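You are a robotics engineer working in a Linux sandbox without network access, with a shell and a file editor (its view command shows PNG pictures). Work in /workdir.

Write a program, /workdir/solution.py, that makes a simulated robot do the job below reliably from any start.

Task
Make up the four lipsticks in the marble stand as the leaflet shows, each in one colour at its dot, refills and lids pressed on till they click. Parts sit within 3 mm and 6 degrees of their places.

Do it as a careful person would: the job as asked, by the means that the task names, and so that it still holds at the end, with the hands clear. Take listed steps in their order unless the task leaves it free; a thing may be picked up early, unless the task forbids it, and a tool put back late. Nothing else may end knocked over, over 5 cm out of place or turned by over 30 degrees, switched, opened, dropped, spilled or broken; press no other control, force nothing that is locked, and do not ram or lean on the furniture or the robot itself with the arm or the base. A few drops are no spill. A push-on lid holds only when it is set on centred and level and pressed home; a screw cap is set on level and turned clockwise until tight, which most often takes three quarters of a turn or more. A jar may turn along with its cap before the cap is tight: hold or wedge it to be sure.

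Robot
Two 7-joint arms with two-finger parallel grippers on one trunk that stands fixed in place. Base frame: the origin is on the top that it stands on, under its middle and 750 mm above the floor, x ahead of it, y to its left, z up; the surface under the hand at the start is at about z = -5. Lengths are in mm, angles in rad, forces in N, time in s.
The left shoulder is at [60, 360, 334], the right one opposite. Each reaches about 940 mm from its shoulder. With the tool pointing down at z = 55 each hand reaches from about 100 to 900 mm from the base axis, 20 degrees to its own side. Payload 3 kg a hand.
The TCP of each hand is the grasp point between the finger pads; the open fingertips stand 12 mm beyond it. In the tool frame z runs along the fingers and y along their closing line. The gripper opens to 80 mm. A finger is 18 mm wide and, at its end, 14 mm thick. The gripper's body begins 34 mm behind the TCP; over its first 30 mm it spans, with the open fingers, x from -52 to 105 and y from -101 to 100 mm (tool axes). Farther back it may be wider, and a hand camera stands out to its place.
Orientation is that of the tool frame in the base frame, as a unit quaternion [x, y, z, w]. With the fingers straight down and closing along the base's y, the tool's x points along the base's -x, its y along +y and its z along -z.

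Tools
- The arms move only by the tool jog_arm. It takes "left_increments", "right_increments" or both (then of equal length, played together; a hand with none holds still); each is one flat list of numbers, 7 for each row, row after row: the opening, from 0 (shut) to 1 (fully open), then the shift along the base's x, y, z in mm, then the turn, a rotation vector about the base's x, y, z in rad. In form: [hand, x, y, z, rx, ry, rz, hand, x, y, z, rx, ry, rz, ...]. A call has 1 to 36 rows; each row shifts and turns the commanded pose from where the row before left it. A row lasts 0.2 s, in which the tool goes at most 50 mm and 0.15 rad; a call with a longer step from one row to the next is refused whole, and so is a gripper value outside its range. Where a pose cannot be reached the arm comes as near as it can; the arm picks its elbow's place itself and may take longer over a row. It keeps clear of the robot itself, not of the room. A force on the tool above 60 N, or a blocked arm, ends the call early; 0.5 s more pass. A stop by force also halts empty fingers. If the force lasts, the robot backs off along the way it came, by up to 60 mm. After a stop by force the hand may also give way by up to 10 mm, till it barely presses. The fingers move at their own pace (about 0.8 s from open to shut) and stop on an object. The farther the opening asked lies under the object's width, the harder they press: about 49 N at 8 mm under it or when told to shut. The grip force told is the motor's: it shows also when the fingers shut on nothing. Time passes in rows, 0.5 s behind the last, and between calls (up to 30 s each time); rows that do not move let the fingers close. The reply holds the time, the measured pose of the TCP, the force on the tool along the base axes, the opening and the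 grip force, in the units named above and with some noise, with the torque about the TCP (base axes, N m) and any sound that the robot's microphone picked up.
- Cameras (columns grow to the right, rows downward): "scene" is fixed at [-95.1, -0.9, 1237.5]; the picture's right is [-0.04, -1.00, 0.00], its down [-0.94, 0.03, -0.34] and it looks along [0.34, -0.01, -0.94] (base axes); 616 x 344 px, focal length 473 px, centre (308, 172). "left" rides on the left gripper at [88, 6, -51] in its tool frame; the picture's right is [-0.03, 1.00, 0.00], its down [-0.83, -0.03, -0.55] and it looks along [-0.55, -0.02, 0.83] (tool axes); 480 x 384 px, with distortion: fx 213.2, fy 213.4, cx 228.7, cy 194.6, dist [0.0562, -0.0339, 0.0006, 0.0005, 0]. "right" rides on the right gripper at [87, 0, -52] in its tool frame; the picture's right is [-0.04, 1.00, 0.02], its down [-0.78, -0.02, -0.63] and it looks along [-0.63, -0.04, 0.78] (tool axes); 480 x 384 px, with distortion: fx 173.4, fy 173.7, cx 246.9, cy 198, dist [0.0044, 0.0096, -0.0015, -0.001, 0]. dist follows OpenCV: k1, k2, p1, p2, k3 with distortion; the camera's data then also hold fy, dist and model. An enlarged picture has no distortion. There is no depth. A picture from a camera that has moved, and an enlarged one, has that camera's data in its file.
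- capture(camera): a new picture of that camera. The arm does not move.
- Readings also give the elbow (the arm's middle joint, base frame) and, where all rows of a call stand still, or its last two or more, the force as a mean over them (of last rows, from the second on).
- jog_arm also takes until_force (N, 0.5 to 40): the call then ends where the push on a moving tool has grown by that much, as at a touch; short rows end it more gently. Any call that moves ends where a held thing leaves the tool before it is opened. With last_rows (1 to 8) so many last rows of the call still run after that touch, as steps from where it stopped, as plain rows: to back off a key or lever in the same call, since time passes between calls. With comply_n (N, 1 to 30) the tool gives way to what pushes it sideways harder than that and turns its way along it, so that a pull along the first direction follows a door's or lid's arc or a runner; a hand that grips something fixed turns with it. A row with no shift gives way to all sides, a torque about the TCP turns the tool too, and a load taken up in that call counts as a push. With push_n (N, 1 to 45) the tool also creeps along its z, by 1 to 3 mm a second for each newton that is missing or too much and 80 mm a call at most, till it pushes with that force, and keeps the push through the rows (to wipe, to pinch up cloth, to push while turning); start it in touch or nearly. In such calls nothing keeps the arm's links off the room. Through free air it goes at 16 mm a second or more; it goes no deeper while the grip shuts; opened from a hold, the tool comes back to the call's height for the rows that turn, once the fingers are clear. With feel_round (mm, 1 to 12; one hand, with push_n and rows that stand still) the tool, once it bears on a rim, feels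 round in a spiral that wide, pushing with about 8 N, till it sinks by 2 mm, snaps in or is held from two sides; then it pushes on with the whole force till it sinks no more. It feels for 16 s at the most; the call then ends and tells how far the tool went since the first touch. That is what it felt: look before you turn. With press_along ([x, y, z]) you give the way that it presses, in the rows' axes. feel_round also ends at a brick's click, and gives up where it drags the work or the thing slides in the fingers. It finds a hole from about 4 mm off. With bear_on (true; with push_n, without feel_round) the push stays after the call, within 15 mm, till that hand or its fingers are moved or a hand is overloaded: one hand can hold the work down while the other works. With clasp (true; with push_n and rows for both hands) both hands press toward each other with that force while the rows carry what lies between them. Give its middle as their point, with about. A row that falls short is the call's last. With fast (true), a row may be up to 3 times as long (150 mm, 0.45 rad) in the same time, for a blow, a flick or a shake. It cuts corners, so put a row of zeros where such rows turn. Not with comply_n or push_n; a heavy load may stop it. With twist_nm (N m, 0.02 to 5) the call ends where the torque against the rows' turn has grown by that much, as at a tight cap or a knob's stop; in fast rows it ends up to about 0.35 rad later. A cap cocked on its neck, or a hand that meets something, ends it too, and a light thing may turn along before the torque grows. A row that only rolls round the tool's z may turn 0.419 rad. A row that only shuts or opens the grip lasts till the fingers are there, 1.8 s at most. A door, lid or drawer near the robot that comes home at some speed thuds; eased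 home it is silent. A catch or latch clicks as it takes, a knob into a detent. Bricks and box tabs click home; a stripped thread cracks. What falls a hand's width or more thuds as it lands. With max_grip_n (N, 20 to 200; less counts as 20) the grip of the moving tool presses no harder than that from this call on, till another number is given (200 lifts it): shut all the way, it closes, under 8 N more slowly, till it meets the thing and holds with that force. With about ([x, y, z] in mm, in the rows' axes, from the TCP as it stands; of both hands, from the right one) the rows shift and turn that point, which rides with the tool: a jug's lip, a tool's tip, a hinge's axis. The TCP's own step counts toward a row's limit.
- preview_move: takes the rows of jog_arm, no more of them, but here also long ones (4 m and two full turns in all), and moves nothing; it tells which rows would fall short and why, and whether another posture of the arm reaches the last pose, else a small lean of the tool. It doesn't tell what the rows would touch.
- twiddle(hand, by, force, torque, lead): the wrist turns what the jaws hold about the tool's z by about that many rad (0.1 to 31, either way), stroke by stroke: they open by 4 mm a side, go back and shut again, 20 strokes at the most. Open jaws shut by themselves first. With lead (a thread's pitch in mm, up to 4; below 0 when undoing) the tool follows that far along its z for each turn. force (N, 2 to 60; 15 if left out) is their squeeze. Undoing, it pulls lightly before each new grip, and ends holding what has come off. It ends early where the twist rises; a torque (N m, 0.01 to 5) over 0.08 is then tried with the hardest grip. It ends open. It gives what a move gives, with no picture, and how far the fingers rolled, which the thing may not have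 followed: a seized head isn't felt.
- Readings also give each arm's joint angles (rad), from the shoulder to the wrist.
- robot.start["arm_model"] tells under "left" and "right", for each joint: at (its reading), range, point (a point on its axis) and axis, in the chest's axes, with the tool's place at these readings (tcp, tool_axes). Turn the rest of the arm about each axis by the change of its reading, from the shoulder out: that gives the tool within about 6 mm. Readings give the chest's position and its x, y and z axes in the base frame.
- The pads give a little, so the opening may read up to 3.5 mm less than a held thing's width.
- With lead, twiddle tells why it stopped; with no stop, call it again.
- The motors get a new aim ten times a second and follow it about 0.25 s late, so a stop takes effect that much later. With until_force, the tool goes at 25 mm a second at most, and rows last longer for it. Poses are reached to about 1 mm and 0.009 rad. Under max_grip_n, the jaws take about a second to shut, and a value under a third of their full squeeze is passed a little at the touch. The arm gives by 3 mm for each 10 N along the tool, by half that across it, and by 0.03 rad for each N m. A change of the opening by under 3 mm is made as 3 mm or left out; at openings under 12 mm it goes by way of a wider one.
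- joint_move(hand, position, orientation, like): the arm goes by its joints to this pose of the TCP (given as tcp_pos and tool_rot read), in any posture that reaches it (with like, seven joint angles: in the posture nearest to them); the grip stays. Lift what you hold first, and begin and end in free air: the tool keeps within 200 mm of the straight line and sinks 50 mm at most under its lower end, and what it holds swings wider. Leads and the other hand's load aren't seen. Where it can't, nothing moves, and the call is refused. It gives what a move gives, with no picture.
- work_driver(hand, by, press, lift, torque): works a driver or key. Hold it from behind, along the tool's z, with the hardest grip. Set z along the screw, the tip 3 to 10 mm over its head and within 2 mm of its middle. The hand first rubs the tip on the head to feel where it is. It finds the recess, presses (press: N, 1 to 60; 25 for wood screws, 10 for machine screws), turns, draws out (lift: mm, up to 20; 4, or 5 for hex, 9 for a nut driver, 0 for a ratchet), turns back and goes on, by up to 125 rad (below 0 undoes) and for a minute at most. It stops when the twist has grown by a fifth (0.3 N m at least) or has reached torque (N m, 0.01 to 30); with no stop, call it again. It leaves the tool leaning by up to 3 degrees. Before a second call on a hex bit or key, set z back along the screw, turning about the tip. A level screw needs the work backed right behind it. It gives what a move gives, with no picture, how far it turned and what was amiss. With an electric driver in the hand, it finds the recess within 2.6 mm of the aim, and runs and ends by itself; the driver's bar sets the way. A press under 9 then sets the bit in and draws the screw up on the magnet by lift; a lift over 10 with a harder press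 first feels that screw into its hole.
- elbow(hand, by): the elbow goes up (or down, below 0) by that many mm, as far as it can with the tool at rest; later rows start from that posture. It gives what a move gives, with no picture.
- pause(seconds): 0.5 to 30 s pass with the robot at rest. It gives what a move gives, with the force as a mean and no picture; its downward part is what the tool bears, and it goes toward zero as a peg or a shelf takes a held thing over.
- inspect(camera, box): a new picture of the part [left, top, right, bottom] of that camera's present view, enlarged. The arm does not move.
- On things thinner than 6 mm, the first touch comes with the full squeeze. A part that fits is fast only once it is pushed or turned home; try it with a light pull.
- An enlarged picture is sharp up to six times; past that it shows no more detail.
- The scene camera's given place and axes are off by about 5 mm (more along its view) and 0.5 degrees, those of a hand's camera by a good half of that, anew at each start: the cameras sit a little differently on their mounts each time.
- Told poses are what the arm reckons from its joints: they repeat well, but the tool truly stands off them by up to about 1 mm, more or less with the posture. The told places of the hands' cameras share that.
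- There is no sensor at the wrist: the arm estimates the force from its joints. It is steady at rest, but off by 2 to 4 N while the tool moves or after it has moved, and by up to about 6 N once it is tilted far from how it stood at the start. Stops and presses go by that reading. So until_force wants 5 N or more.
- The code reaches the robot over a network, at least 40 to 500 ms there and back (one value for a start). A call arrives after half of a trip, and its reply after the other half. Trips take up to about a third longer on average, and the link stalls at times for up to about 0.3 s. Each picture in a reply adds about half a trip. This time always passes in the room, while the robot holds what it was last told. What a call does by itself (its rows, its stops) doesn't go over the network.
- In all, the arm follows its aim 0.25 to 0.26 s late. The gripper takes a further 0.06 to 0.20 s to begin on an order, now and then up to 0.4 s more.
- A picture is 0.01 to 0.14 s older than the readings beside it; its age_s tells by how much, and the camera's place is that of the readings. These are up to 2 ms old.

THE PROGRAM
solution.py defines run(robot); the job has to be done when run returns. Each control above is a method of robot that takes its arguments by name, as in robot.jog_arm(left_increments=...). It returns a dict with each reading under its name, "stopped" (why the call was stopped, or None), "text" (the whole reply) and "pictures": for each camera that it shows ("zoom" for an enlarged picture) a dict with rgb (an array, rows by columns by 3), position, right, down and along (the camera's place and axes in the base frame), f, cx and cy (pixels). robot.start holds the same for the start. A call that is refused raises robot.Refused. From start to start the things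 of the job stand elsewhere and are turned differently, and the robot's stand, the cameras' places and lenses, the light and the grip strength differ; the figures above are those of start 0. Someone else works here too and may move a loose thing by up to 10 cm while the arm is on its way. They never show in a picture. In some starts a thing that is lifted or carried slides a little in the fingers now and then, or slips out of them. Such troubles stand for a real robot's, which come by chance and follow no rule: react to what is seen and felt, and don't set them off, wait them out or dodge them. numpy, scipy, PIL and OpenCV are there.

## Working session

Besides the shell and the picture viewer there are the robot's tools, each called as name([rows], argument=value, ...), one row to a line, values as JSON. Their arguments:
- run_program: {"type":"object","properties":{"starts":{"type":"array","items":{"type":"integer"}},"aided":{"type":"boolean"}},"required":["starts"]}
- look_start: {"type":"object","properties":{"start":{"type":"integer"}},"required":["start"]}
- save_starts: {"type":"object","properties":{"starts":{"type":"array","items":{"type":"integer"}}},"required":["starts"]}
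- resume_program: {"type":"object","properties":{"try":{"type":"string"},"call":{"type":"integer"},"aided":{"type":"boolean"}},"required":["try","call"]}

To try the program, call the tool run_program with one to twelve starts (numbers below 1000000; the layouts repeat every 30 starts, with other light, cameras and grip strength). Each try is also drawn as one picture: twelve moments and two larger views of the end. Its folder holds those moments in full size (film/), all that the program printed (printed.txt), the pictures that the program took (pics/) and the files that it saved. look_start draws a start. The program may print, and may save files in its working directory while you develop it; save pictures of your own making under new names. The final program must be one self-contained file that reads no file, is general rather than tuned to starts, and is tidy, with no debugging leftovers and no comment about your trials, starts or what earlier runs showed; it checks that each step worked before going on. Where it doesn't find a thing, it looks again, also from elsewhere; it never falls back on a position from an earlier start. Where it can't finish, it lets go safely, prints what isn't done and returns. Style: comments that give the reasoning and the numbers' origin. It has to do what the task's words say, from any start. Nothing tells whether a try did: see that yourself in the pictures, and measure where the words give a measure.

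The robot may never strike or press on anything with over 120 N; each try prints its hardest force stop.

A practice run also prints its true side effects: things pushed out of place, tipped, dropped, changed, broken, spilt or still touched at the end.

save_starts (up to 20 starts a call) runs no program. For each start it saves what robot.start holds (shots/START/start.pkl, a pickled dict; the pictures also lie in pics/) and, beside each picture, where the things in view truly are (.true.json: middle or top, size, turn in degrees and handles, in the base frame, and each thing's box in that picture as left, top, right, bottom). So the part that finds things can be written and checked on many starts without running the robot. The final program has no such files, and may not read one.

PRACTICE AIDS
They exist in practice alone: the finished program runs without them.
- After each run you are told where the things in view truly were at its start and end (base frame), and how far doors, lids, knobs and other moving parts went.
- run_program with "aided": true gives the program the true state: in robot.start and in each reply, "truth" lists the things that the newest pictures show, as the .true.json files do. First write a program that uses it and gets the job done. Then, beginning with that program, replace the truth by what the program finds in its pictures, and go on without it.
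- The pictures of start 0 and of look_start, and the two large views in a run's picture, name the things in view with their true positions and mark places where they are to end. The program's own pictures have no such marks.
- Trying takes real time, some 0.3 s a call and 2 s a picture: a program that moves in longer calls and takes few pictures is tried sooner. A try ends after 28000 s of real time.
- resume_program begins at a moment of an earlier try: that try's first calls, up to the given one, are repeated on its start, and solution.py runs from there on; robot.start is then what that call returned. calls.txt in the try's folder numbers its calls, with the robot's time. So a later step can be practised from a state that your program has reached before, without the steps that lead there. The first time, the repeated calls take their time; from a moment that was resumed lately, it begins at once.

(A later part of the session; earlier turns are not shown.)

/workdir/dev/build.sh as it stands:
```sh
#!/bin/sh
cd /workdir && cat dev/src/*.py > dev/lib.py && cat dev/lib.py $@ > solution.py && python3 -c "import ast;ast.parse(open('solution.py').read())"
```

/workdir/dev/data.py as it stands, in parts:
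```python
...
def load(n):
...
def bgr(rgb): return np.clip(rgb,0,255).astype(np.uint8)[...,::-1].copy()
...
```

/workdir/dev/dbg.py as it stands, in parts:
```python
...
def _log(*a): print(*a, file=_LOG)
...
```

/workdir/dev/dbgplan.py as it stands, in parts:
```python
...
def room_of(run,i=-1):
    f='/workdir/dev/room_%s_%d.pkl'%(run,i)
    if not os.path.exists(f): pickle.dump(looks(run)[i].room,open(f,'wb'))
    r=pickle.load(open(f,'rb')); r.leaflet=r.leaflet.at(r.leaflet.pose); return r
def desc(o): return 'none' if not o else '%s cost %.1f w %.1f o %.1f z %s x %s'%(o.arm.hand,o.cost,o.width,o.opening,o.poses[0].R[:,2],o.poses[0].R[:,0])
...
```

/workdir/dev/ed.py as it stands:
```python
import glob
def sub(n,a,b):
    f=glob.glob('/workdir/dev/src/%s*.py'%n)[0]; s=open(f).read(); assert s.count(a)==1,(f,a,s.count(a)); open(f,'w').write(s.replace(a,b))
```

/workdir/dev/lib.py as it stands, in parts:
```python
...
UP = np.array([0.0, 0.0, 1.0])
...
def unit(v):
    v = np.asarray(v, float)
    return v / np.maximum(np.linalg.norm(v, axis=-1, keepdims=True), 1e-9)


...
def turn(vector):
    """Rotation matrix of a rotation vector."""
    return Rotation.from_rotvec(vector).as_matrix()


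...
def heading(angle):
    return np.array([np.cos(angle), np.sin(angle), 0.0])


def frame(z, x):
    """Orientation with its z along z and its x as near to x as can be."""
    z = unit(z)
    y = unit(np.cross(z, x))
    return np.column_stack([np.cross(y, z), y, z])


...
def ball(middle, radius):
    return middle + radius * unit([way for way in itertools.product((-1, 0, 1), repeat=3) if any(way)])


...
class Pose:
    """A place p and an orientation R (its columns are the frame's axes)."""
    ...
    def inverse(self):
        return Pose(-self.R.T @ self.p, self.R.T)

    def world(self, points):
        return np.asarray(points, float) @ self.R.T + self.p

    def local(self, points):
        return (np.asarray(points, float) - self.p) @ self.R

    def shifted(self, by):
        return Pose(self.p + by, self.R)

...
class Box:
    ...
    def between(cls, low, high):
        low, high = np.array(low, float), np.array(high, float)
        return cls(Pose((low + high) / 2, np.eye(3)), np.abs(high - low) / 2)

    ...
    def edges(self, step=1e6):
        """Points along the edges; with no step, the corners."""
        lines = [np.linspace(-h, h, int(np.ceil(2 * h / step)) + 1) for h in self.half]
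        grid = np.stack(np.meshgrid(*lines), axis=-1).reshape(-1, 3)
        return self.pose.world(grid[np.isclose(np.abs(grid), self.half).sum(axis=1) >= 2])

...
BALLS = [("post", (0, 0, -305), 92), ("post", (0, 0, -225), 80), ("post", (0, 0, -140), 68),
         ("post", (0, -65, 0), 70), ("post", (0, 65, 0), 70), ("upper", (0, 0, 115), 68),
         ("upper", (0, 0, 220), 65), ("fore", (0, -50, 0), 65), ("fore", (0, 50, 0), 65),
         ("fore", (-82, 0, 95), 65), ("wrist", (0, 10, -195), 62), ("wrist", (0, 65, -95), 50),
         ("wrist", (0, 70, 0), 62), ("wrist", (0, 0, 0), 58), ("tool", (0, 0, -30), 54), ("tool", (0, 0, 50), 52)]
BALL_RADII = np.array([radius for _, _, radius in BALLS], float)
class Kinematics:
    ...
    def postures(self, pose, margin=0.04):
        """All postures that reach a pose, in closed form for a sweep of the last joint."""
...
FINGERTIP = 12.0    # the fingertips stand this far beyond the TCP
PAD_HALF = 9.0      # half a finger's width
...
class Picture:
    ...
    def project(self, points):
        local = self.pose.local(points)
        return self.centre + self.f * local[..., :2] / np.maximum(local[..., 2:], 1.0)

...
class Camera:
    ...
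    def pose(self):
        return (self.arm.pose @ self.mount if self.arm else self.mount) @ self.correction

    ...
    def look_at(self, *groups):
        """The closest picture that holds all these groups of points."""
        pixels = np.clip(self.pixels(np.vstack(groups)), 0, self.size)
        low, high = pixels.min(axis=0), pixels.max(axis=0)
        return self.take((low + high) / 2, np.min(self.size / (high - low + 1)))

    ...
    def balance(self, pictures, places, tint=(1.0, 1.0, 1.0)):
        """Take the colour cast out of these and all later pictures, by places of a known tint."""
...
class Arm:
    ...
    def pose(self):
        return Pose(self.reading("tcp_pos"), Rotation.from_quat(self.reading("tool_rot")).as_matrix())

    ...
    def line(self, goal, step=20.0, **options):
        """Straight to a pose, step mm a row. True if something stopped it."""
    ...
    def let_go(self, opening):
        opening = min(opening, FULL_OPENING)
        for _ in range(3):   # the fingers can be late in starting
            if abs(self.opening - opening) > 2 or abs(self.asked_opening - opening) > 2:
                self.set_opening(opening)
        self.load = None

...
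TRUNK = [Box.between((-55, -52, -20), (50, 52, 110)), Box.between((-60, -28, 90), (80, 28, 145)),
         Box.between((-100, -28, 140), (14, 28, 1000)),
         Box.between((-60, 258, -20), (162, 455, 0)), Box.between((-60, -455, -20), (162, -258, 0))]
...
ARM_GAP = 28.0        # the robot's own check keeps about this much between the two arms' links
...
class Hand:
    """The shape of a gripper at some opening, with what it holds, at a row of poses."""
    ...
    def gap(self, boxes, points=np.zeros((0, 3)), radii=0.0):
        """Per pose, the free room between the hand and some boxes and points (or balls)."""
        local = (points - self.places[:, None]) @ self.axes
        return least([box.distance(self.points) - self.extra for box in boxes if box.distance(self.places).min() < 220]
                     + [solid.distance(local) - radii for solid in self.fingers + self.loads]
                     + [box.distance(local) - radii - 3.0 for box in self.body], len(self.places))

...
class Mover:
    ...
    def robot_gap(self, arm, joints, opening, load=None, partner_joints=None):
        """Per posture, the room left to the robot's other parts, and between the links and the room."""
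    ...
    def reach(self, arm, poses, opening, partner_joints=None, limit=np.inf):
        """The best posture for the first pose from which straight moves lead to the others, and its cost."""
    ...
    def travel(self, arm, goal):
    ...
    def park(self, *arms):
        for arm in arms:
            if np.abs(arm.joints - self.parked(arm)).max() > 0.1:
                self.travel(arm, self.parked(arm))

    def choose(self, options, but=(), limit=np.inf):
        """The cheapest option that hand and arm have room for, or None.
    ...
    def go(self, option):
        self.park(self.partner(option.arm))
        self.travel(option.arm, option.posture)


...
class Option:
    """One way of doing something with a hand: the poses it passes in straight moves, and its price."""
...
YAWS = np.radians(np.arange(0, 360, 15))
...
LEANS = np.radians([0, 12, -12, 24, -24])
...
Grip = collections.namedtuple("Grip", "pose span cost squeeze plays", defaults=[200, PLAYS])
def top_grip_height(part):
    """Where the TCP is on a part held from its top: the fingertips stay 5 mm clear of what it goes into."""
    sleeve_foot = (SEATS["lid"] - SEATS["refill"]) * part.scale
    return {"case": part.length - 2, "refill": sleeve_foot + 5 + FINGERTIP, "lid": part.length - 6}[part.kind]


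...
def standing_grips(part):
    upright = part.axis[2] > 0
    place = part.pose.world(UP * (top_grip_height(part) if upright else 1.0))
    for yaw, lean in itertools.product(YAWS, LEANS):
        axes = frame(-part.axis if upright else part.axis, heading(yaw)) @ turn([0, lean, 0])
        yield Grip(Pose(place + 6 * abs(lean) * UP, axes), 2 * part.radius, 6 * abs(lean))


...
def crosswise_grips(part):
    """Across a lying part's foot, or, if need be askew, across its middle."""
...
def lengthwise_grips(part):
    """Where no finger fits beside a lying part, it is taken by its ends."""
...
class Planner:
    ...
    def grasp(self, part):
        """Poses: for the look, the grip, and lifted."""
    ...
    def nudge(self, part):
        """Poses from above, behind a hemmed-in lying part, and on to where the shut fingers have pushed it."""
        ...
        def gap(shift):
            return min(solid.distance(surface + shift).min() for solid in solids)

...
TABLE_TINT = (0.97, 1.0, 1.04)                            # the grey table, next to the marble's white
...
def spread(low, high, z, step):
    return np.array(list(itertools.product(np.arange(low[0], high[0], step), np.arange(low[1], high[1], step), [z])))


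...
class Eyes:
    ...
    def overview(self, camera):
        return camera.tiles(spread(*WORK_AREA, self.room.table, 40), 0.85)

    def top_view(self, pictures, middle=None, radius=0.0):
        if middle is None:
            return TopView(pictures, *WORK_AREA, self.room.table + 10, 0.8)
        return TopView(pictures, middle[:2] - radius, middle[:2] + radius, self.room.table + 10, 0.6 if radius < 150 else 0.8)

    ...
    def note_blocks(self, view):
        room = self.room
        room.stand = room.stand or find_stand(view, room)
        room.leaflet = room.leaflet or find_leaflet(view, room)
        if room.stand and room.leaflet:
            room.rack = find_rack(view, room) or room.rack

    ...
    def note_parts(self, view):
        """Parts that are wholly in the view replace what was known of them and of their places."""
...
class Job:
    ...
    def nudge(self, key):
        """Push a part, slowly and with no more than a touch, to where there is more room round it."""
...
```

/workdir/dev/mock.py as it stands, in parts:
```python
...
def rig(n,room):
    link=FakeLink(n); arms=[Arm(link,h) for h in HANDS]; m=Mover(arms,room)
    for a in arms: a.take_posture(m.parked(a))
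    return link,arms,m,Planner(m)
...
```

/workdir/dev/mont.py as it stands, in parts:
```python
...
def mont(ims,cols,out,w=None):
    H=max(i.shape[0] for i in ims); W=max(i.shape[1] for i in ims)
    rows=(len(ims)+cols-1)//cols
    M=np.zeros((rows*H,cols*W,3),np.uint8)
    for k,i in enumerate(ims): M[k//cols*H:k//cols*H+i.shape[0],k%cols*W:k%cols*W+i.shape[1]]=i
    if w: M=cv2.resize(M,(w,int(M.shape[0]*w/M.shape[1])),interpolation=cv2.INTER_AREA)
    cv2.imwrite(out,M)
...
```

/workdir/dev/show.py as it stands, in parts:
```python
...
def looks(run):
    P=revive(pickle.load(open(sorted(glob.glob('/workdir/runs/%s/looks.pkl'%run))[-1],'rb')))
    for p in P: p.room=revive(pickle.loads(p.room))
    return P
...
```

```bash
cd /workdir/dev && ./build.sh dev/dbg.py; python3 dbgplan.py; cat why.py show.py | head -70; ls ../runs/023_start27 ../runs/023_start27/film ../shots/27/pics
```

```text
023_start27 purple case [ 124.55 -254.85   15.87] [0. 0. 1.]
{('left', 'robot'): 120, ('right', 'ik'): 90, ('right', 'robot'): 30}
   -16.5 0.1 19.3 left [-0.2, -0.35, -0.91] [0.46, 0.79, -0.41]
   -19.0 0.0 19.3 left [-0.29, -0.29, -0.91] [0.65, 0.65, -0.41]
   -19.6 0.1 19.3 left [-0.11, -0.39, -0.91] [0.24, 0.88, -0.41]
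   -20.6 0.0 19.3 left [-0.35, -0.2, -0.91] [0.79, 0.46, -0.41]
   -21.5 0.0 20.3 left [-0.0, -0.41, -0.91] [0.0, 0.91, -0.41]
023_start10 pink lid [106.51   3.75   5.89] [ 0.84 -0.54  0.  ]
{('left', 'room', 2): 40, ('right', 'room', 2): 40, ('left', 'room', 1): 62, ('right', 'room', 1): 63, ('left', 'room', 3): 1, ('left', 'room', 0): 1, ('right', 'room', 0): 1}
from data import *
def why(m,arm,goal):
    start=arm.joints; print('start',start,'\ngoal ',goal,'\npartner',m.partner(arm).joints,m.partner(arm).pose.p,'z',m.partner(arm).pose.R[:,2],'x',m.partner(arm).pose.R[:,0])
    joints=np.linspace(start,goal,int(np.abs(goal-start).max()/0.06)+3); places,axes,balls=arm.kinematics.forward(joints); hand=Hand(arm,places,axes,arm.opening,arm.load)
    print('goal pose',places[-1],'z',axes[-1][:,2],'x',axes[-1][:,0])
    np.set_printoptions(precision=0)
    print('room',m.room_gap(hand)); print('robot',m.robot_gap(arm,joints,arm.opening,arm.load)); print('floor',hand.lowest()-m.room.table-45)
    if m.partner(arm).load: print('load',hand.gap([],m.partner(arm).held.surface()))
    np.set_printoptions(precision=2)
_t=Mover.travel
def t(m,arm,goal):
    try: _t(m,arm,goal)
    except Setback: why(m,arm,goal); raise
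Mover.travel=t
from data import *
import lib
def revive(o):
    if isinstance(o,dict) and '__c' in o:
        x=object.__new__(getattr(lib,o['__c'])); x.__dict__.update({k:np.float32(v) if k=='rgb' else revive(v) for k,v in o.items() if k!='__c'}); return x
    if isinstance(o,(list,tuple)): return type(o)(revive(v) for v in o)
    if isinstance(o,dict): return {k:revive(v) for k,v in o.items()}
    return o
def looks(run):
    P=revive(pickle.load(open(sorted(glob.glob('/workdir/runs/%s/looks.pkl'%run))[-1],'rb')))
    for p in P: p.room=revive(pickle.loads(p.room))
    return P
def draw(p):
    im=bgr(p.rgb); last={}
    for t,s,_ in p.fits: last[str(t) if isinstance(t,Part) else type(t)]=(t,s)
    for t,s in last.values(): im=overlay(p,t,screens=s,im=im)
    cv2.putText(im,str(p.number),(5,25),0,.8,(0,255,255),2); return im
if __name__=='__main__':
    P=looks(sys.argv[1]); ids=[int(i) for i in sys.argv[2].split(',')]; c=min(len(ids),4)
    mont([draw(P[i]) for i in ids],c,'/workdir/dev/a.png',int(sys.argv[3]) if len(sys.argv)>3 else 360*c)
../runs/023_start27:
calls.txt
film
film.png
log.txt
looks.pkl
pics
printed.txt
solution.py

../runs/023_start27/film:
00_0s.png
01_40s.png
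02_81s.png
03_111s.png
04_162s.png
05_226s.png
06_322s.png
07_455s.png
08_650s.png
09_814s.png
10_953s.png
11_1099s.png

../shots/27/pics:
000_left.json
000_left.png
000_left.true.json
000_right.json
000_right.png
000_right.true.json
000_scene.json
000_scene.png
000_scene.true.json
```

View /workdir/runs/023_start27/film.png

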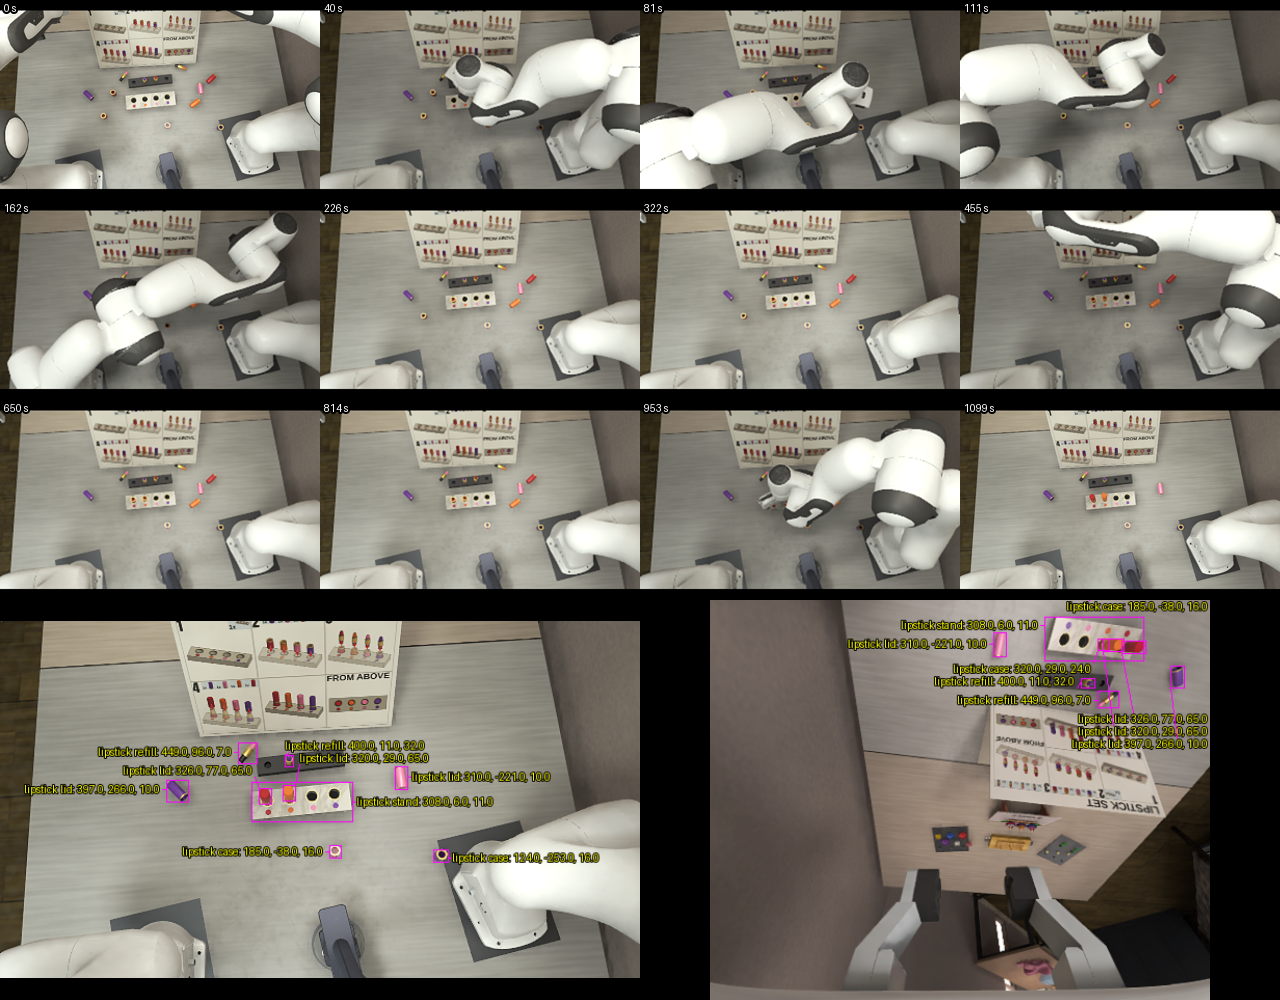

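```bash
cd /workdir/dev && cat > e8.py <<'EOF'


def run(robot):
    job = Job(robot); m = job.mover
    out = open('log.txt', 'w', buffering=1)
    np.set_printoptions(precision=1, suppress=True, linewidth=200)
    for arm in job.arms:
        arm.line(Pose([*arm.pose.p[:2], 400], arm.pose.R), 40.0)
    m.park(*job.arms)
    e = job.eyes; tiles = e.overview(e.scene); e.scene.balance(tiles, spread((150, -300), (450, 300), -5, 10), TABLE_TINT)
    view = e.top_view(tiles); e.note_blocks(view); e.note_parts(view)
    arm = job.arms[0]; arm.let_go(36)
    first = True
    for name, centre, az in (('base', np.array([60, -360, 30.]), 60), ('base', np.array([60, -360, 30.]), 20), ('head', np.array([0, 0, 10.]), 0), ('head', np.array([0, 0, 10.]), 40)):
        outw = heading(np.radians(az))
        for lean in (0, 24, 40, 55):
            for cam in (0, 90, 180):
                z = -UP * np.cos(np.radians(lean)) - outw * np.sin(np.radians(lean))
                R = frame(z, outw) @ turn([0, 0, np.radians(cam)])
                start = Pose(centre + 260 * outw + 120 * UP, R)
                q, c = m.reach(arm, [start, start.shifted(-100 * UP)], 36)
                if q is None:
                    print(name, az, lean, cam, 'no posture', file=out); continue
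                try: m.travel(arm, q)
                except Setback as s: print(name, az, lean, cam, s, file=out); continue
                rows = [0.45, 0, 0, -120, 0, 0, 0] + [0.45, *(-6 * outw), 0, 0, 0] * 35
                r = robot.preview_move(left_increments=[float(v) for v in rows])
                if first: print({k: v for k, v in r.items() if k != 'pictures'}, file=out); first = False
                gaps = []
                for k in range(0, 36):
                    P = Pose(centre + (260 - 6 * k) * outw, R); Q = arm.kinematics.postures(P)
                    if name == 'base': gaps.append(m.robot_gap(arm, Q[[np.argmin(np.linalg.norm(Q - q, axis=1))]], 36)[0] if len(Q) else -99)
                    else: gaps.append(Hand(arm, P.p, P.R, 36).gap(TRUNK, np.vstack([b.edges(10) for b in TRUNK[:3]]))[0])
                mine = next((k + 1 for k, g in enumerate(gaps) if g < 2), None)
                print(name, az, 'lean', lean, 'cam', cam, 'my first bad row', mine, '|', r['text'][:420].replace('\n', ' '), file=out)
    m.park(arm)
EOF
./build.sh dev/e8.py
```

```text
(no output)
```

run_program(starts=[27], aided=true)

```text
start 27: the program ran to its end; ended at 266 s after 136 calls; force stops 0; side effects: none; picture: runs/024_start27/film.png
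truly, at the start (base frame, mm): lipstick stand middle [308.0, 6.0, 11.0], turned -98.0 degrees; lipstick case middle [379.0, 156.0, 16.0], turned -54.0 degrees; lipstick case middle [287.0, 215.0, 16.0], turned 111.0 degrees; lipstick case middle [185.0, -38.0, 16.0], turned -7.0 degrees; lipstick case middle [124.0, -253.0, 16.0], turned -159.0 degrees; lipstick refill middle [395.0, -37.0, 32.0], turned -43.0 degrees; lipstick lid middle [344.0, -281.0, 10.0], turned -60.0 degrees; lipstick refill middle [431.0, -163.0, 7.0], turned -35.0 degrees; lipstick lid middle [252.0, -179.0, 10.0], turned -67.0 degrees; lipstick refill middle [449.0, 96.0, 7.0], turned 53.0 degrees; lipstick lid middle [310.0, -221.0, 10.0], turned -7.0 degrees; lipstick refill middle [400.0, 11.0, 32.0], turned 100.0 degrees; lipstick lid middle [397.0, 266.0, 10.0], turned -148.0 degrees; leaflet middle [572.0, -38.0, 137.0], turned -100.0 degrees; refill rack middle [398.0, -13.0, 9.0], turned -97.0 degrees
truly, at the end (base frame, mm): lipstick stand middle [308.0, 6.0, 11.0], turned -98.0 degrees; lipstick case middle [379.0, 156.0, 16.0], turned -54.0 degrees; lipstick case middle [287.0, 215.0, 16.0], turned 111.0 degrees; lipstick case middle [185.0, -38.0, 16.0], turned -7.0 degrees; lipstick case middle [124.0, -253.0, 16.0], turned -159.0 degrees; lipstick refill middle [395.0, -37.0, 32.0], turned -43.0 degrees; lipstick lid middle [344.0, -281.0, 10.0], turned -60.0 degrees; lipstick refill middle [431.0, -163.0, 7.0], turned -35.0 degrees; lipstick lid middle [252.0, -179.0, 10.0], turned -67.0 degrees; lipstick refill middle [449.0, 96.0, 7.0], turned 53.0 degrees; lipstick lid middle [310.0, -221.0, 10.0], turned -7.0 degrees; lipstick refill middle [400.0, 11.0, 32.0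], turned 100.0 degrees; lipstick lid middle [397.0, 266.0, 10.0], turned -148.0 degrees
```

```bash
cd /workdir/runs && cut -c1-420 024*/log.txt | head -8; echo; cut -c1-200 024*/log.txt | tail -n +9
```

```text
{'stopped': None, 'text': "left hand would fall short: row 19, 20, 21, 22, 23, 24, 25, 26, 27, 28, 29, 30, 31, 32, 33, 34, 35, 36 (row 19: the arm would meet the robot's body; short by 5.0 mm and 0.0 rad; no clear posture reaches the last pose from here)", 'left hand would fall short': "row 19, 20, 21, 22, 23, 24, 25, 26, 27, 28, 29, 30, 31, 32, 33, 34, 35, 36 (row 19: the arm would meet the robot's body; short by 5.
base 60 lean 0 cam 0 my first bad row 14 | left hand would fall short: row 19, 20, 21, 22, 23, 24, 25, 26, 27, 28, 29, 30, 31, 32, 33, 34, 35, 36 (row 19: the arm would meet the robot's body; short by 5.0 mm and 0.0 rad; no clear posture reaches the last pose from here)
base 60 lean 0 cam 90 my first bad row 8 | left hand would fall short: row 11, 12, 13, 14, 15, 16, 17, 18, 19, 20, 21, 22, 23, 24, 25, 26, 27, 28, 29, 30, 31, 32, 33, 34, 35, 36 (row 11: the arm would meet the robot's body; short by 5.0 mm and 0.0 rad; no clear posture reaches the last pose from here)
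base 60 lean 0 cam 180 my first bad row 5 | left hand would fall short: row 10, 11, 12, 13, 14, 15, 16, 17, 18, 19, 20, 21, 22, 23, 24, 25, 26, 27, 28, 29, 30, 31, 32, 33, 34, 35, 36 (row 10: the arm would meet the robot's body; short by 8.0 mm and 0.0 rad; no clear posture reaches the last pose from here)
base 60 lean 24 cam 0 my first bad row 12 | left hand would fall short: row 23, 24, 25, 26, 27, 28, 29, 30, 31, 32, 33, 34, 35, 36 (row 23: the arm would meet the other arm; short by 6.0 mm and 0.0 rad; no clear posture reaches the last pose from here)
base 60 lean 24 cam 90 my first bad row 13 | left hand would fall short: row 16, 17, 18, 19, 20, 21, 22, 23, 24, 25, 26, 27, 28, 29, 30, 31, 32, 33, 34, 35, 36 (row 16: the arm would meet the robot's body; short by 9.0 mm and 0.0 rad; no clear posture reaches the last pose from here)
base 60 lean 24 cam 180 my first bad row 12 | left hand would fall short: row 16, 17, 18, 19, 20, 21, 22, 23, 24, 25, 26, 27, 28, 29, 30, 31, 32, 33, 34, 35, 36 (row 16: the arm would meet the robot's body; short by 6.0 mm and 0.0 rad; no clear posture reaches the last pose from here)
base 60 lean 40 cam 0 my first bad row 10 | left hand would fall short: row 26, 27, 28, 29, 30, 31, 32, 33, 34, 35, 36 (row 26: the arm would meet the robot's body; short by 5.0 mm and 0.0 rad; no clear posture reaches the last pose from here)

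base 60 lean 40 cam 90 my first bad row 9 | left hand would fall short: row 20, 21, 22, 23, 24, 25, 26, 27, 28, 29, 30, 31, 32, 33, 34, 35, 36 (row 20: the arm would meet the robot's body; short by 8.
base 60 lean 40 cam 180 my first bad row 17 | left hand would fall short: row 21, 22, 23, 24, 25, 26, 27, 28, 29, 30, 31, 32, 33, 34, 35, 36 (row 21: the arm would meet the robot's body; short by 6.0 
base 60 lean 55 cam 0 my first bad row 22 | left hand would fall short: row 26, 27, 28, 29, 30, 31, 32, 33, 34, 35, 36 (row 26: the arm would meet the robot's body; short by 4.0 mm and 0.0 rad; no cle
base 60 lean 55 cam 90 my first bad row 1 | left hand would fall short: row 23, 24, 25, 26, 27, 28, 29, 30, 31, 32, 33, 34, 35, 36 (row 23: the arm would meet the robot's body; short by 5.0 mm and 0.0
base 60 lean 55 cam 180 my first bad row 22 | left hand would fall short: row 26, 27, 28, 29, 30, 31, 32, 33, 34, 35, 36 (row 26: the arm would meet the robot's body; short by 8.0 mm and 0.0 rad; no c
base 20 lean 0 cam 0 my first bad row 10 | left hand would fall short: row 20, 21, 22, 23, 24, 25, 26, 27, 28, 29, 30, 31, 32, 33, 34, 35, 36 (row 20: the arm would meet the other arm; short by 8.0 mm
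base 20 lean 0 cam 90 my first bad row 8 | left hand would fall short: row 11, 12, 13, 14, 15, 16, 17, 18, 19, 20, 21, 22, 23, 24, 25, 26, 27, 28, 29, 30, 31, 32, 33, 34, 35, 36 (row 11: the arm would
base 20 lean 0 cam 180 my first bad row 5 | left hand would fall short: row 10, 11, 12, 13, 14, 15, 16, 17, 18, 19, 20, 21, 22, 23, 24, 25, 26, 27, 28, 29, 30, 31, 32, 33, 34, 35, 36 (row 10: the arm 
base 20 lean 24 cam 0 my first bad row 17 | left hand would fall short: row 23, 24, 25, 26, 27, 28, 29, 30, 31, 32, 33, 34, 35, 36 (row 23: the arm would meet the robot's body; short by 4.0 mm and 0.0
base 20 lean 24 cam 90 my first bad row 13 | left hand would fall short: row 16, 17, 18, 19, 20, 21, 22, 23, 24, 25, 26, 27, 28, 29, 30, 31, 32, 33, 34, 35, 36 (row 16: the arm would meet the robot's 
base 20 lean 24 cam 180 my first bad row 12 | left hand would fall short: row 16, 17, 18, 19, 20, 21, 22, 23, 24, 25, 26, 27, 28, 29, 30, 31, 32, 33, 34, 35, 36 (row 16: the arm would meet the robot's
base 20 lean 40 cam 0 my first bad row 22 | left hand would fall short: row 26, 27, 28, 29, 30, 31, 32, 33, 34, 35, 36 (row 26: the arm would meet the robot's body; short by 4.0 mm and 0.0 rad; no cle
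base 20 lean 40 cam 90 my first bad row 17 | left hand would fall short: row 20, 21, 22, 23, 24, 25, 26, 27, 28, 29, 30, 31, 32, 33, 34, 35, 36 (row 20: the arm would meet the robot's body; short by 7
base 20 lean 40 cam 180 my first bad row 17 | left hand would fall short: row 21, 22, 23, 24, 25, 26, 27, 28, 29, 30, 31, 32, 33, 34, 35, 36 (row 21: the arm would meet the robot's body; short by 4.0 
base 20 55 0 no posture
base 20 55 90 no posture
base 20 55 180 no posture
head 0 lean 0 cam 0 my first bad row 22 | left hand would fall short: row 31, 32, 33, 34, 35, 36 (row 31: the arm would meet the robot's body; short by 5.0 mm and 0.0 rad; no clear posture reaches the
head 0 lean 0 cam 90 my first bad row 14 | left hand would fall short: row 20, 21, 22, 23, 24, 25, 26, 27, 28, 29, 30, 31, 32, 33, 34, 35, 36 (row 20: the arm would meet the robot's body; short by 4.0
head 0 lean 0 cam 180 my first bad row 11 | left hand would fall short: row 22, 23, 24, 25, 26, 27, 28, 29, 30, 31, 32, 33, 34, 35, 36 (row 22: the arm would meet the robot's body; short by 8.0 mm and
head 0 lean 24 cam 0 my first bad row 27 | left hand would fall short: row 34, 35, 36 (row 34: the arm would meet the robot's body; short by 3.0 mm and 0.0 rad; no clear posture reaches the last pose 
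head 0 lean 24 cam 90 my first bad row 18 | left hand would fall short: row 27, 28, 29, 30, 31, 32, 33, 34, 35, 36 (row 27: the arm would meet the robot's body; short by 4.0 mm and 0.0 rad; no clear p
head 0 lean 24 cam 180 my first bad row 16 | left hand would fall short: row 29, 30, 31, 32, 33, 34, 35, 36 (row 29: the arm would meet the robot's body; short by 7.0 mm and 0.0 rad; no clear posture 
head 0 lean 40 cam 0 my first bad row 30 | every row is in reach
head 0 lean 40 cam 90 my first bad row 21 | left hand would fall short: row 32, 33, 34, 35, 36 (row 32: the arm would meet the robot's body; short by 7.0 mm and 0.0 rad; no clear posture reaches the l
head 0 lean 40 cam 180 my first bad row 22 | left hand would fall short: row 35, 36 (row 35: the arm would meet the robot's body; short by 3.0 mm and 0.0 rad; no clear posture reaches the last pose fr
head 0 lean 55 cam 0 my first bad row 34 | every row is in reach
head 0 lean 55 cam 90 my first bad row 26 | left hand would fall short: row 31, 32, 33, 34, 35, 36 (row 31: the arm would meet the robot's body; short by 3.0 mm and 0.0 rad; no clear posture reaches t
head 0 lean 55 cam 180 my first bad row 26 | every row is in reach
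head 40 0 0 no posture
head 40 0 90 no posture
head 40 0 180 no posture
head 40 lean 24 cam 0 my first bad row 27 | left hand would fall short: row 35, 36 (row 35: the arm would meet the robot's body; short by 8.0 mm and 0.0 rad; no clear posture reaches the last pose fro
head 40 lean 24 cam 90 my first bad row 19 | left hand would fall short: row 27, 28, 29, 30, 31, 32, 33, 34, 35, 36 (row 27: the arm would meet the robot's body; short by 5.0 mm and 0.0 rad; no clear 
head 40 lean 24 cam 180 my first bad row 18 | left hand would fall short: row 29, 30, 31, 32, 33, 34, 35, 36 (row 29: the arm would meet the robot's body; short by 8.0 mm and 0.0 rad; no clear posture
head 40 40 0 no posture
head 40 40 90 no posture
head 40 40 180 no posture
head 40 lean 55 cam 0 my first bad row 32 | every row is in reach
head 40 lean 55 cam 90 my first bad row 27 | left hand would fall short: row 31, 32, 33, 34, 35, 36 (row 31: the arm would meet the robot's body; short by 4.0 mm and 0.0 rad; no clear posture reaches 
head 40 lean 55 cam 180 my first bad row 28 | every row is in reach
```

```bash
cd /workdir/dev
python3 - <<'EOF'
from ed import sub
sub('70','''ARM_GAP = 28.0        # the robot's own check keeps about this much between the two arms' links
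''','''# The robot's own check keeps about this much from the other arm's fixed base, and from its links.
ARM_GAPS = np.where(np.arange(len(BALLS)) < 3, 13.0, 28.0)
''')
sub('70','''TRAVEL_FLOOR = 45.0   # with that gap, it clears an upright lid that was put down unseen
''','')
sub('70','''LINK_GAP = 8.0 ''','''TRAVEL_FLOOR = 45.0   # with that gap, it clears an upright lid that was put down unseen
LINK_GAP = 8.0 ''')
sub('70','BALL_RADII + ARM_GAP\n','BALL_RADII + ARM_GAPS\n')
sub('70','- wide[:, None] - BALL_RADII,','- BALL_RADII[:, None] - wide,')
sub('75','''LEANS = np.radians([0, 12, -12, 24, -24])
''','''LEANS = np.radians([0, 12, -12, 24, -24])   # of the tool, about the fingers' closing line
MORE_LEANS = np.setdiff1d(np.radians(np.arange(-60, 61, 6)), LEANS)
''')
sub('75','''def standing_grips(part):
    upright = part.axis[2] > 0
    place = part.pose.world(UP * (top_grip_height(part) if upright else 1.0))
    for yaw, lean in itertools.product(YAWS, LEANS):
        axes = frame(-part.axis if upright else part.axis, heading(yaw)) @ turn([0, lean, 0])
        yield Grip(Pose(place + 6 * abs(lean) * UP, axes), 2 * part.radius, 6 * abs(lean))
''','''def standing_grips(part, leans):
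    upright = part.axis[2] > 0
    place = part.pose.world(UP * (top_grip_height(part) if upright else 1.0))
    for yaw, lean in itertools.product(YAWS, leans):
        axes = frame(-part.axis if upright else part.axis, heading(yaw)) @ turn([0, lean, 0])
        corner = FINGERTIP * (np.cos(lean) - 1) + PAD_HALF * np.sin(abs(lean))   # a leaning pad reaches this much lower
        yield Grip(Pose(place + corner * UP, axes), 2 * part.radius, 6 * abs(lean))
''')
sub('75','def crosswise_grips(part):','def crosswise_grips(part, leans):')
sub('75','itertools.product((-1, 1), LEANS, np.radians(twists))','itertools.product((-1, 1), leans, np.radians(twists))')
sub('75','def lengthwise_grips(part):','def lengthwise_grips(part, leans):')
sub('75','LEANS if overlap > 2.5','leans if overlap > 2.5')
sub('75','''        best = None
        for family in [standing_grips] if abs(part.axis[2]) > 0.75 else [crosswise_grips, lengthwise_grips]:
            if not best or best.cost > 14:
''','''        best, families = None, [standing_grips] if abs(part.axis[2]) > 0.75 else [crosswise_grips, lengthwise_grips]
        for (leans, good_enough), family in itertools.product([(LEANS, 14), (MORE_LEANS, 19)], families):
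            if not best or best.cost > good_enough:
''')
sub('75','for grip in family(part)\n','for grip in family(part, leans)\n')
sub('75','''            axis = np.sign(axis[2]) * UP if abs(axis[2]) > 0.75 else unit(axis * [1, 1, 0])
''','''            # A case or lid is stood on its foot if the hand can lean that far; a slim refill only if it is upright.
            stands = axis[2] > 0.85 if load.kind == "refill" else not -0.85 < axis[2] < 0.45
            axis = np.sign(axis[2]) * UP if stands else unit(axis * [1, 1, 0])
''')
EOF
./build.sh dev/dbg.py
cat > t22.py <<'EOF'
from dbgplan import *
for run,key in (('023_start27',('case',3)),('023_start10',('lid',2)),('023_start18',None)):
    room=room_of(run); link,arms,m,pl=rig(int(run.split('start')[1]),room)
    key=key or next(k for k in room.loose if k[0]=='refill')
    part=room.loose[key]; t=time.time(); o=pl.grasp(part); print(run,part,part.middle,part.axis,desc(o),'%.1fs'%(time.time()-t))
    t=time.time(); o=pl.nudge(part); print('   nudge',desc(o),o and o.poses[-1].p-o.poses[1].p,'%.1fs'%(time.time()-t))
EOF
python3 t22.py; cat data.py | head -40
```

```text
023_start27 purple case [ 124.55 -254.85   15.87] [0. 0. 1.] left cost 4.0 w 22.4 o 36.4 z [-0.25 -0.43 -0.87] x [ 0.43  0.75 -0.5 ] 16.5s
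   nudge none None 22.0s
023_start10 pink lid [106.51   3.75   5.89] [ 0.84 -0.54  0.  ] none 15.2s
   nudge none None 36.0s
023_start18 red refill [511.96 -28.51  -0.17] [-0.41 -0.91  0.  ] left cost 23.1 w 54.5 o 68.5 z [ 0.1  -0.02 -0.99] x [-0.98  0.14 -0.1 ] 0.6s
   nudge none None 2.3s
import sys,glob,pickle,os
os.system('cd /workdir && cat dev/src/*.py > dev/lib.py')
sys.path.insert(0,'/workdir/dev')
from lib import *
from mont import mont
STARTS=[2,3,9,18,19,22,23,24,25]
def load(n):
    d=pickle.load(open(sorted(glob.glob('/workdir/runs/01[23]_start%d/data.pkl'%n))[-1],'rb'))
    for p in d['pics']:
        tool=None if p['tool'] is None else Pose(*p['tool'])
        bl=[] if tool is None else [b.carried(tool) for b in finger_boxes(p['opening'])+[Box.between((-25,-102,-55),(25,102,-34))]]
        p['pic']=Picture(np.float32(p['rgb']),p['f'],p['centre'],Pose(p['p'],p['R']),tool,bl)
    d['get']=lambda n:[t for t in d['truth'] if t['name'].endswith(n)]
    d['tag']=lambda tag,cam=None:[p['pic'] for p in d['pics'] if p['tag']==tag and cam in(None,p['cam'])]
    return d
def bgr(rgb): return np.clip(rgb,0,255).astype(np.uint8)[...,::-1].copy()
def true_stand(d):
    S=d['get']('stand')[0]; c=np.array(S['centre']); c[2]=S['foot_top_z'][1]
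    return Stand(Pose(c,frame(UP,heading(np.radians(S['yaw'])))),S['size'][0]/220,range(4))
def balance(d):
    S=true_stand(d); u,v=np.meshgrid(np.arange(-90,90,2.),np.arange(-22,22,2.)); M=S.pose.world(np.stack([u,v,0*u],-1))
    for cam in('scene','left','right'):
        ps=d['tag']('tile') if cam=='scene' else d['tag']('wide',cam)
        m=np.median(np.vstack([p.sample(p.project(M))[p.shows(M)] for p in ps]),axis=0)
        for p in d['pics']:
            if p['cam']==cam: p['pic'].rgb*=np.float32(m.mean()/m)
    return d
def overlay(p,thing,reach=0.8,screens=(),k=1,im=None):
    e=Edges(p,thing,reach,screens)
    if im is None: im=cv2.resize(bgr(p.rgb),None,fx=k,fy=k,interpolation=cv2.INTER_CUBIC)
    for q,f,w,m in zip(p.project(thing.pose.world(e.points)),e.pixels,e.weights,e.misses(thing.pose)):
        cv2.circle(im,tuple(int(round(v*16)) for v in (q+.5)*k-.5),20,(0,255,0) if w>.3 and abs(m)<.6 else (255,0,0),-1,cv2.LINE_AA,4)
    return im
def calibrated(n,verbose=False):
    d=balance(load(n)); S=true_stand(d); views=[]
    for cam in HANDS:
        for p in d['tag']('cal',cam):
            s,q=fit(S,p,(5,5,5,.005,.005,.03),7)
            if q>.65: views.append((cam,p,s))
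    C,T,_=calibrate(views,S,np.mean(list(d['touch'].values()))-12.4)
```

```bash
cd /workdir/dev && cat > e8.py <<'EOF'


def _run(robot):
    job = Job(robot); m = job.mover
    for arm in job.arms:
        arm.line(Pose([*arm.pose.p[:2], 400], arm.pose.R), 40.0)
    m.park(*job.arms)
    e = job.eyes; tiles = e.overview(e.scene); e.scene.balance(tiles, spread((150, -300), (450, 300), -5, 10), TABLE_TINT)
    view = e.top_view(tiles); e.note_blocks(view); e.note_parts(view)
    arm = job.arms[0]
    for eye, at in (((60, -190, 150), (20, 0, 90)), ((130, -170, 170), (20, 0, 90)), ((260, 0, 170), (20, 0, 90)), ((180, 150, 200), (20, 0, 90)), ((250, -120, 170), (60, -360, 70)), ((150, -80, 250), (60, -360, 70))):
        eye, at = np.array(eye, float), np.array(at, float); opts = []
        for roll in YAWS:
            cam = Pose(eye, frame(at - eye, UP) @ turn([0, 0, roll]))
            opts.append(Option(arm, [cam @ arm.camera.mount.inverse()], plays=(40.,)))
        o = m.choose(opts)
        _log(eye, bool(o), len(_PICS))
        if o:
            try: m.go(o)
            except Setback as s: _log(s); continue
            arm.camera.look_at(ball(at, 110))
    m.park(arm)
EOF
./build.sh dev/dbg.py dev/e8.py
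```

```text
(no output)
```

run_program(starts=[0], aided=true)

```text
start 0: the program ran to its end; ended at 57 s after 35 calls; force stops 0; side effects: none; picture: runs/025_start0/film.png
truly, at the start (base frame, mm): lipstick stand middle [320.0, -38.0, 6.0], turned -69.0 degrees; lipstick case middle [354.0, 224.0, 12.0], turned -46.0 degrees; lipstick case middle [416.0, 150.0, 12.0], turned 28.0 degrees; lipstick case middle [310.0, 134.0, 12.0], turned 16.0 degrees; lipstick case middle [352.0, -266.0, 12.0], turned 116.0 degrees; lipstick refill middle [423.0, -17.0, 28.0], turned -28.0 degrees; lipstick lid middle [496.0, 242.0, 6.0], turned 39.0 degrees; lipstick refill middle [471.0, -130.0, 3.0], turned -4.0 degrees; lipstick lid middle [428.0, -193.0, 6.0], turned -85.0 degrees; lipstick refill middle [423.0, 207.0, 3.0], turned 86.0 degrees; lipstick lid middle [247.0, -169.0, 6.0], turned 52.0 degrees; lipstick refill middle [423.0, 31.0, 28.0], turned -125.0 degrees; lipstick lid middle [286.0, -307.0, 6.0], turned 98.0 degrees; leaflet middle [620.0, -41.0, 119.0], turned -90.0 degrees; refill rack middle [423.0, 7.0, 5.0], turned -90.0 degrees
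truly, at the end (base frame, mm): lipstick stand middle [320.0, -38.0, 6.0], turned -69.0 degrees; lipstick case middle [354.0, 224.0, 12.0], turned -46.0 degrees; lipstick case middle [416.0, 150.0, 12.0], turned 28.0 degrees; lipstick case middle [310.0, 134.0, 12.0], turned 16.0 degrees; lipstick case middle [352.0, -266.0, 12.0], turned 116.0 degrees; lipstick refill middle [423.0, -17.0, 28.0], turned -28.0 degrees; lipstick lid middle [496.0, 242.0, 6.0], turned 39.0 degrees; lipstick refill middle [471.0, -130.0, 3.0], turned -4.0 degrees; lipstick lid middle [428.0, -193.0, 6.0], turned -85.0 degrees; lipstick refill middle [423.0, 207.0, 3.0], turned 86.0 degrees; lipstick lid middle [247.0, -169.0, 6.0], turned 52.0 degrees; lipstick refill middle [423.0, 31.0, 28.0], turned -125.0 degrees; lipstick lid middle [286.0, -307.0, 6.0], turned 98.0 degrees
```

```bash
cd /workdir/dev && grep -E 'True|False|arm' ../runs/025*/log.txt; cat > t23.py <<'EOF'
from show import *
P=[p for p in looks('025_start0') if p.cam=='left']; ims=[]
for p in P:
    im=bgr(p.rgb*1.5)
    for b in TRUNK:
        E=b.edges(5); E=E[p.pose.local(E)[:,2]>20]
        for q in p.project(E): cv2.circle(im,(int(q[0]),int(q[1])),1,(0,255,0),-1)
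    ims.append(im)
mont(ims,3,'a.png',1700)
EOF
python3 t23.py
```

```text
[  60. -190.  150.] True 9
[ 130. -170.  170.] True 10
[260.   0. 170.] True 11
[180. 150. 200.] True 12
[ 250. -120.  170.] True 13
[150. -80. 250.] True 14
```

View /workdir/dev/a.png

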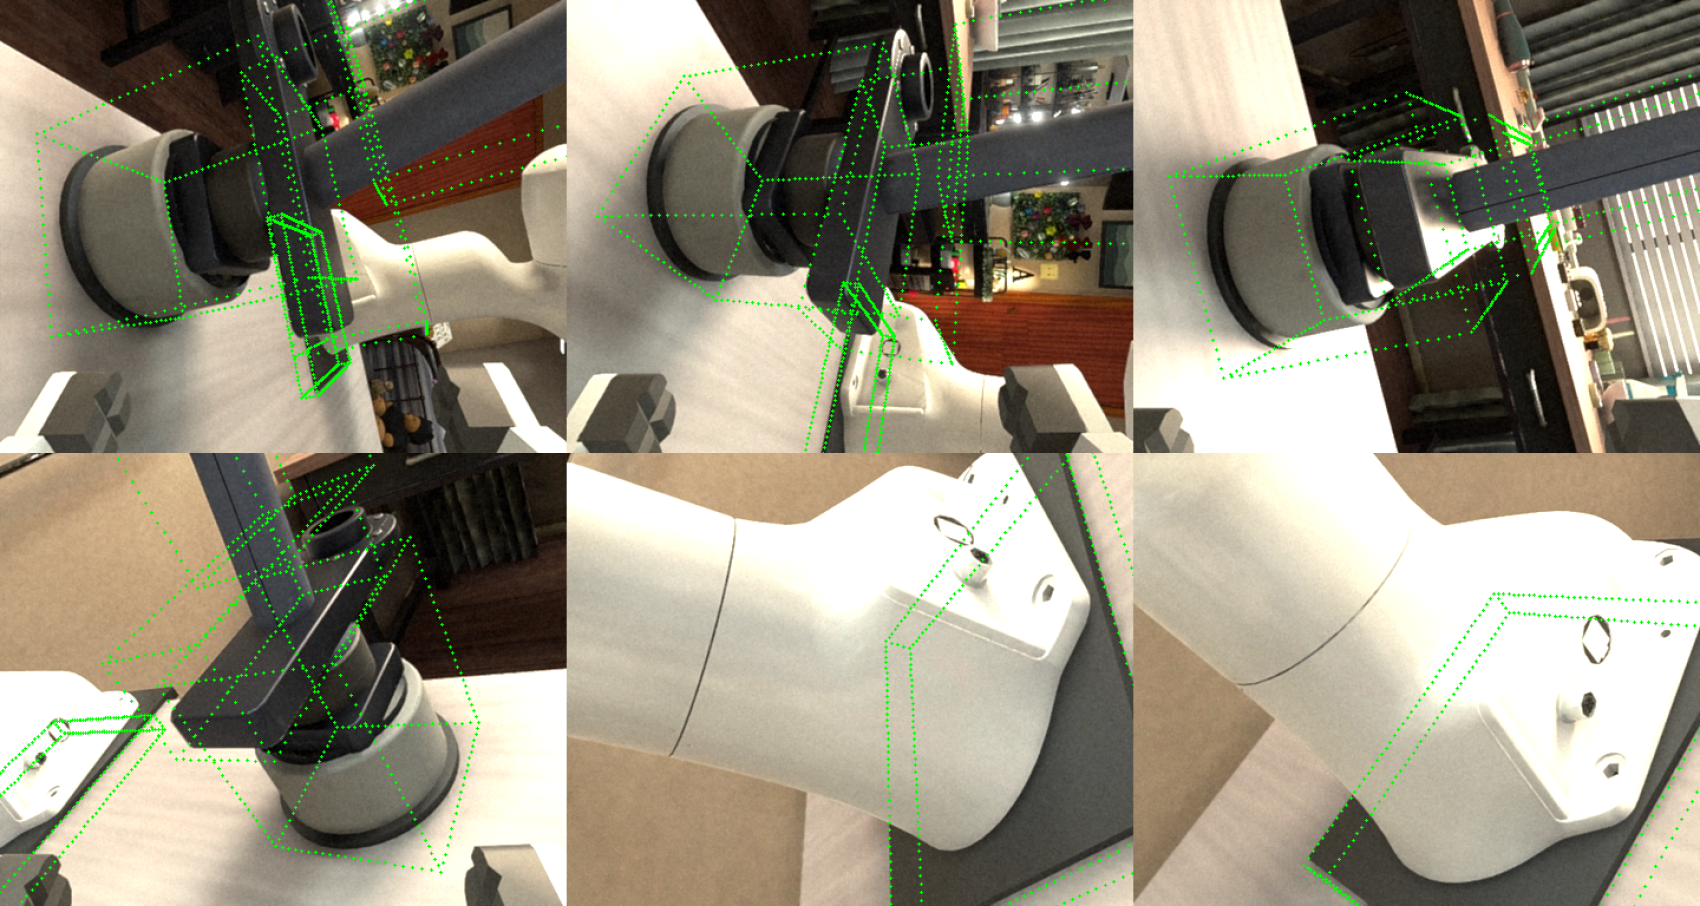

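```bash
cd /workdir/dev && cat > t23.py <<'EOF'
from show import *
P=[p for p in looks('025_start0') if p.cam=='left'][:4]; ims=[]
T=[Box.between((-48,-48,-5),(48,48,50)),Box.between((-40,-33,50),(45,33,75)),Box.between((-95,-21,100),(68,21,120)),Box.between((-14,-12,120),(14,12,200))]
for p in P:
    im=cv2.resize(bgr(255*(p.rgb/160)**.6),None,fx=2,fy=2,interpolation=cv2.INTER_CUBIC)
    for b in T:
        E=b.edges(3); E=E[p.pose.local(E)[:,2]>20]
        for q in p.project(E)*2+.5: cv2.circle(im,(int(q[0]),int(q[1])),1,(0,255,0),-1)
    ims.append(im)
mont(ims,2,'a.png',1500)
EOF
python3 t23.py
```

```text
(no output)
```

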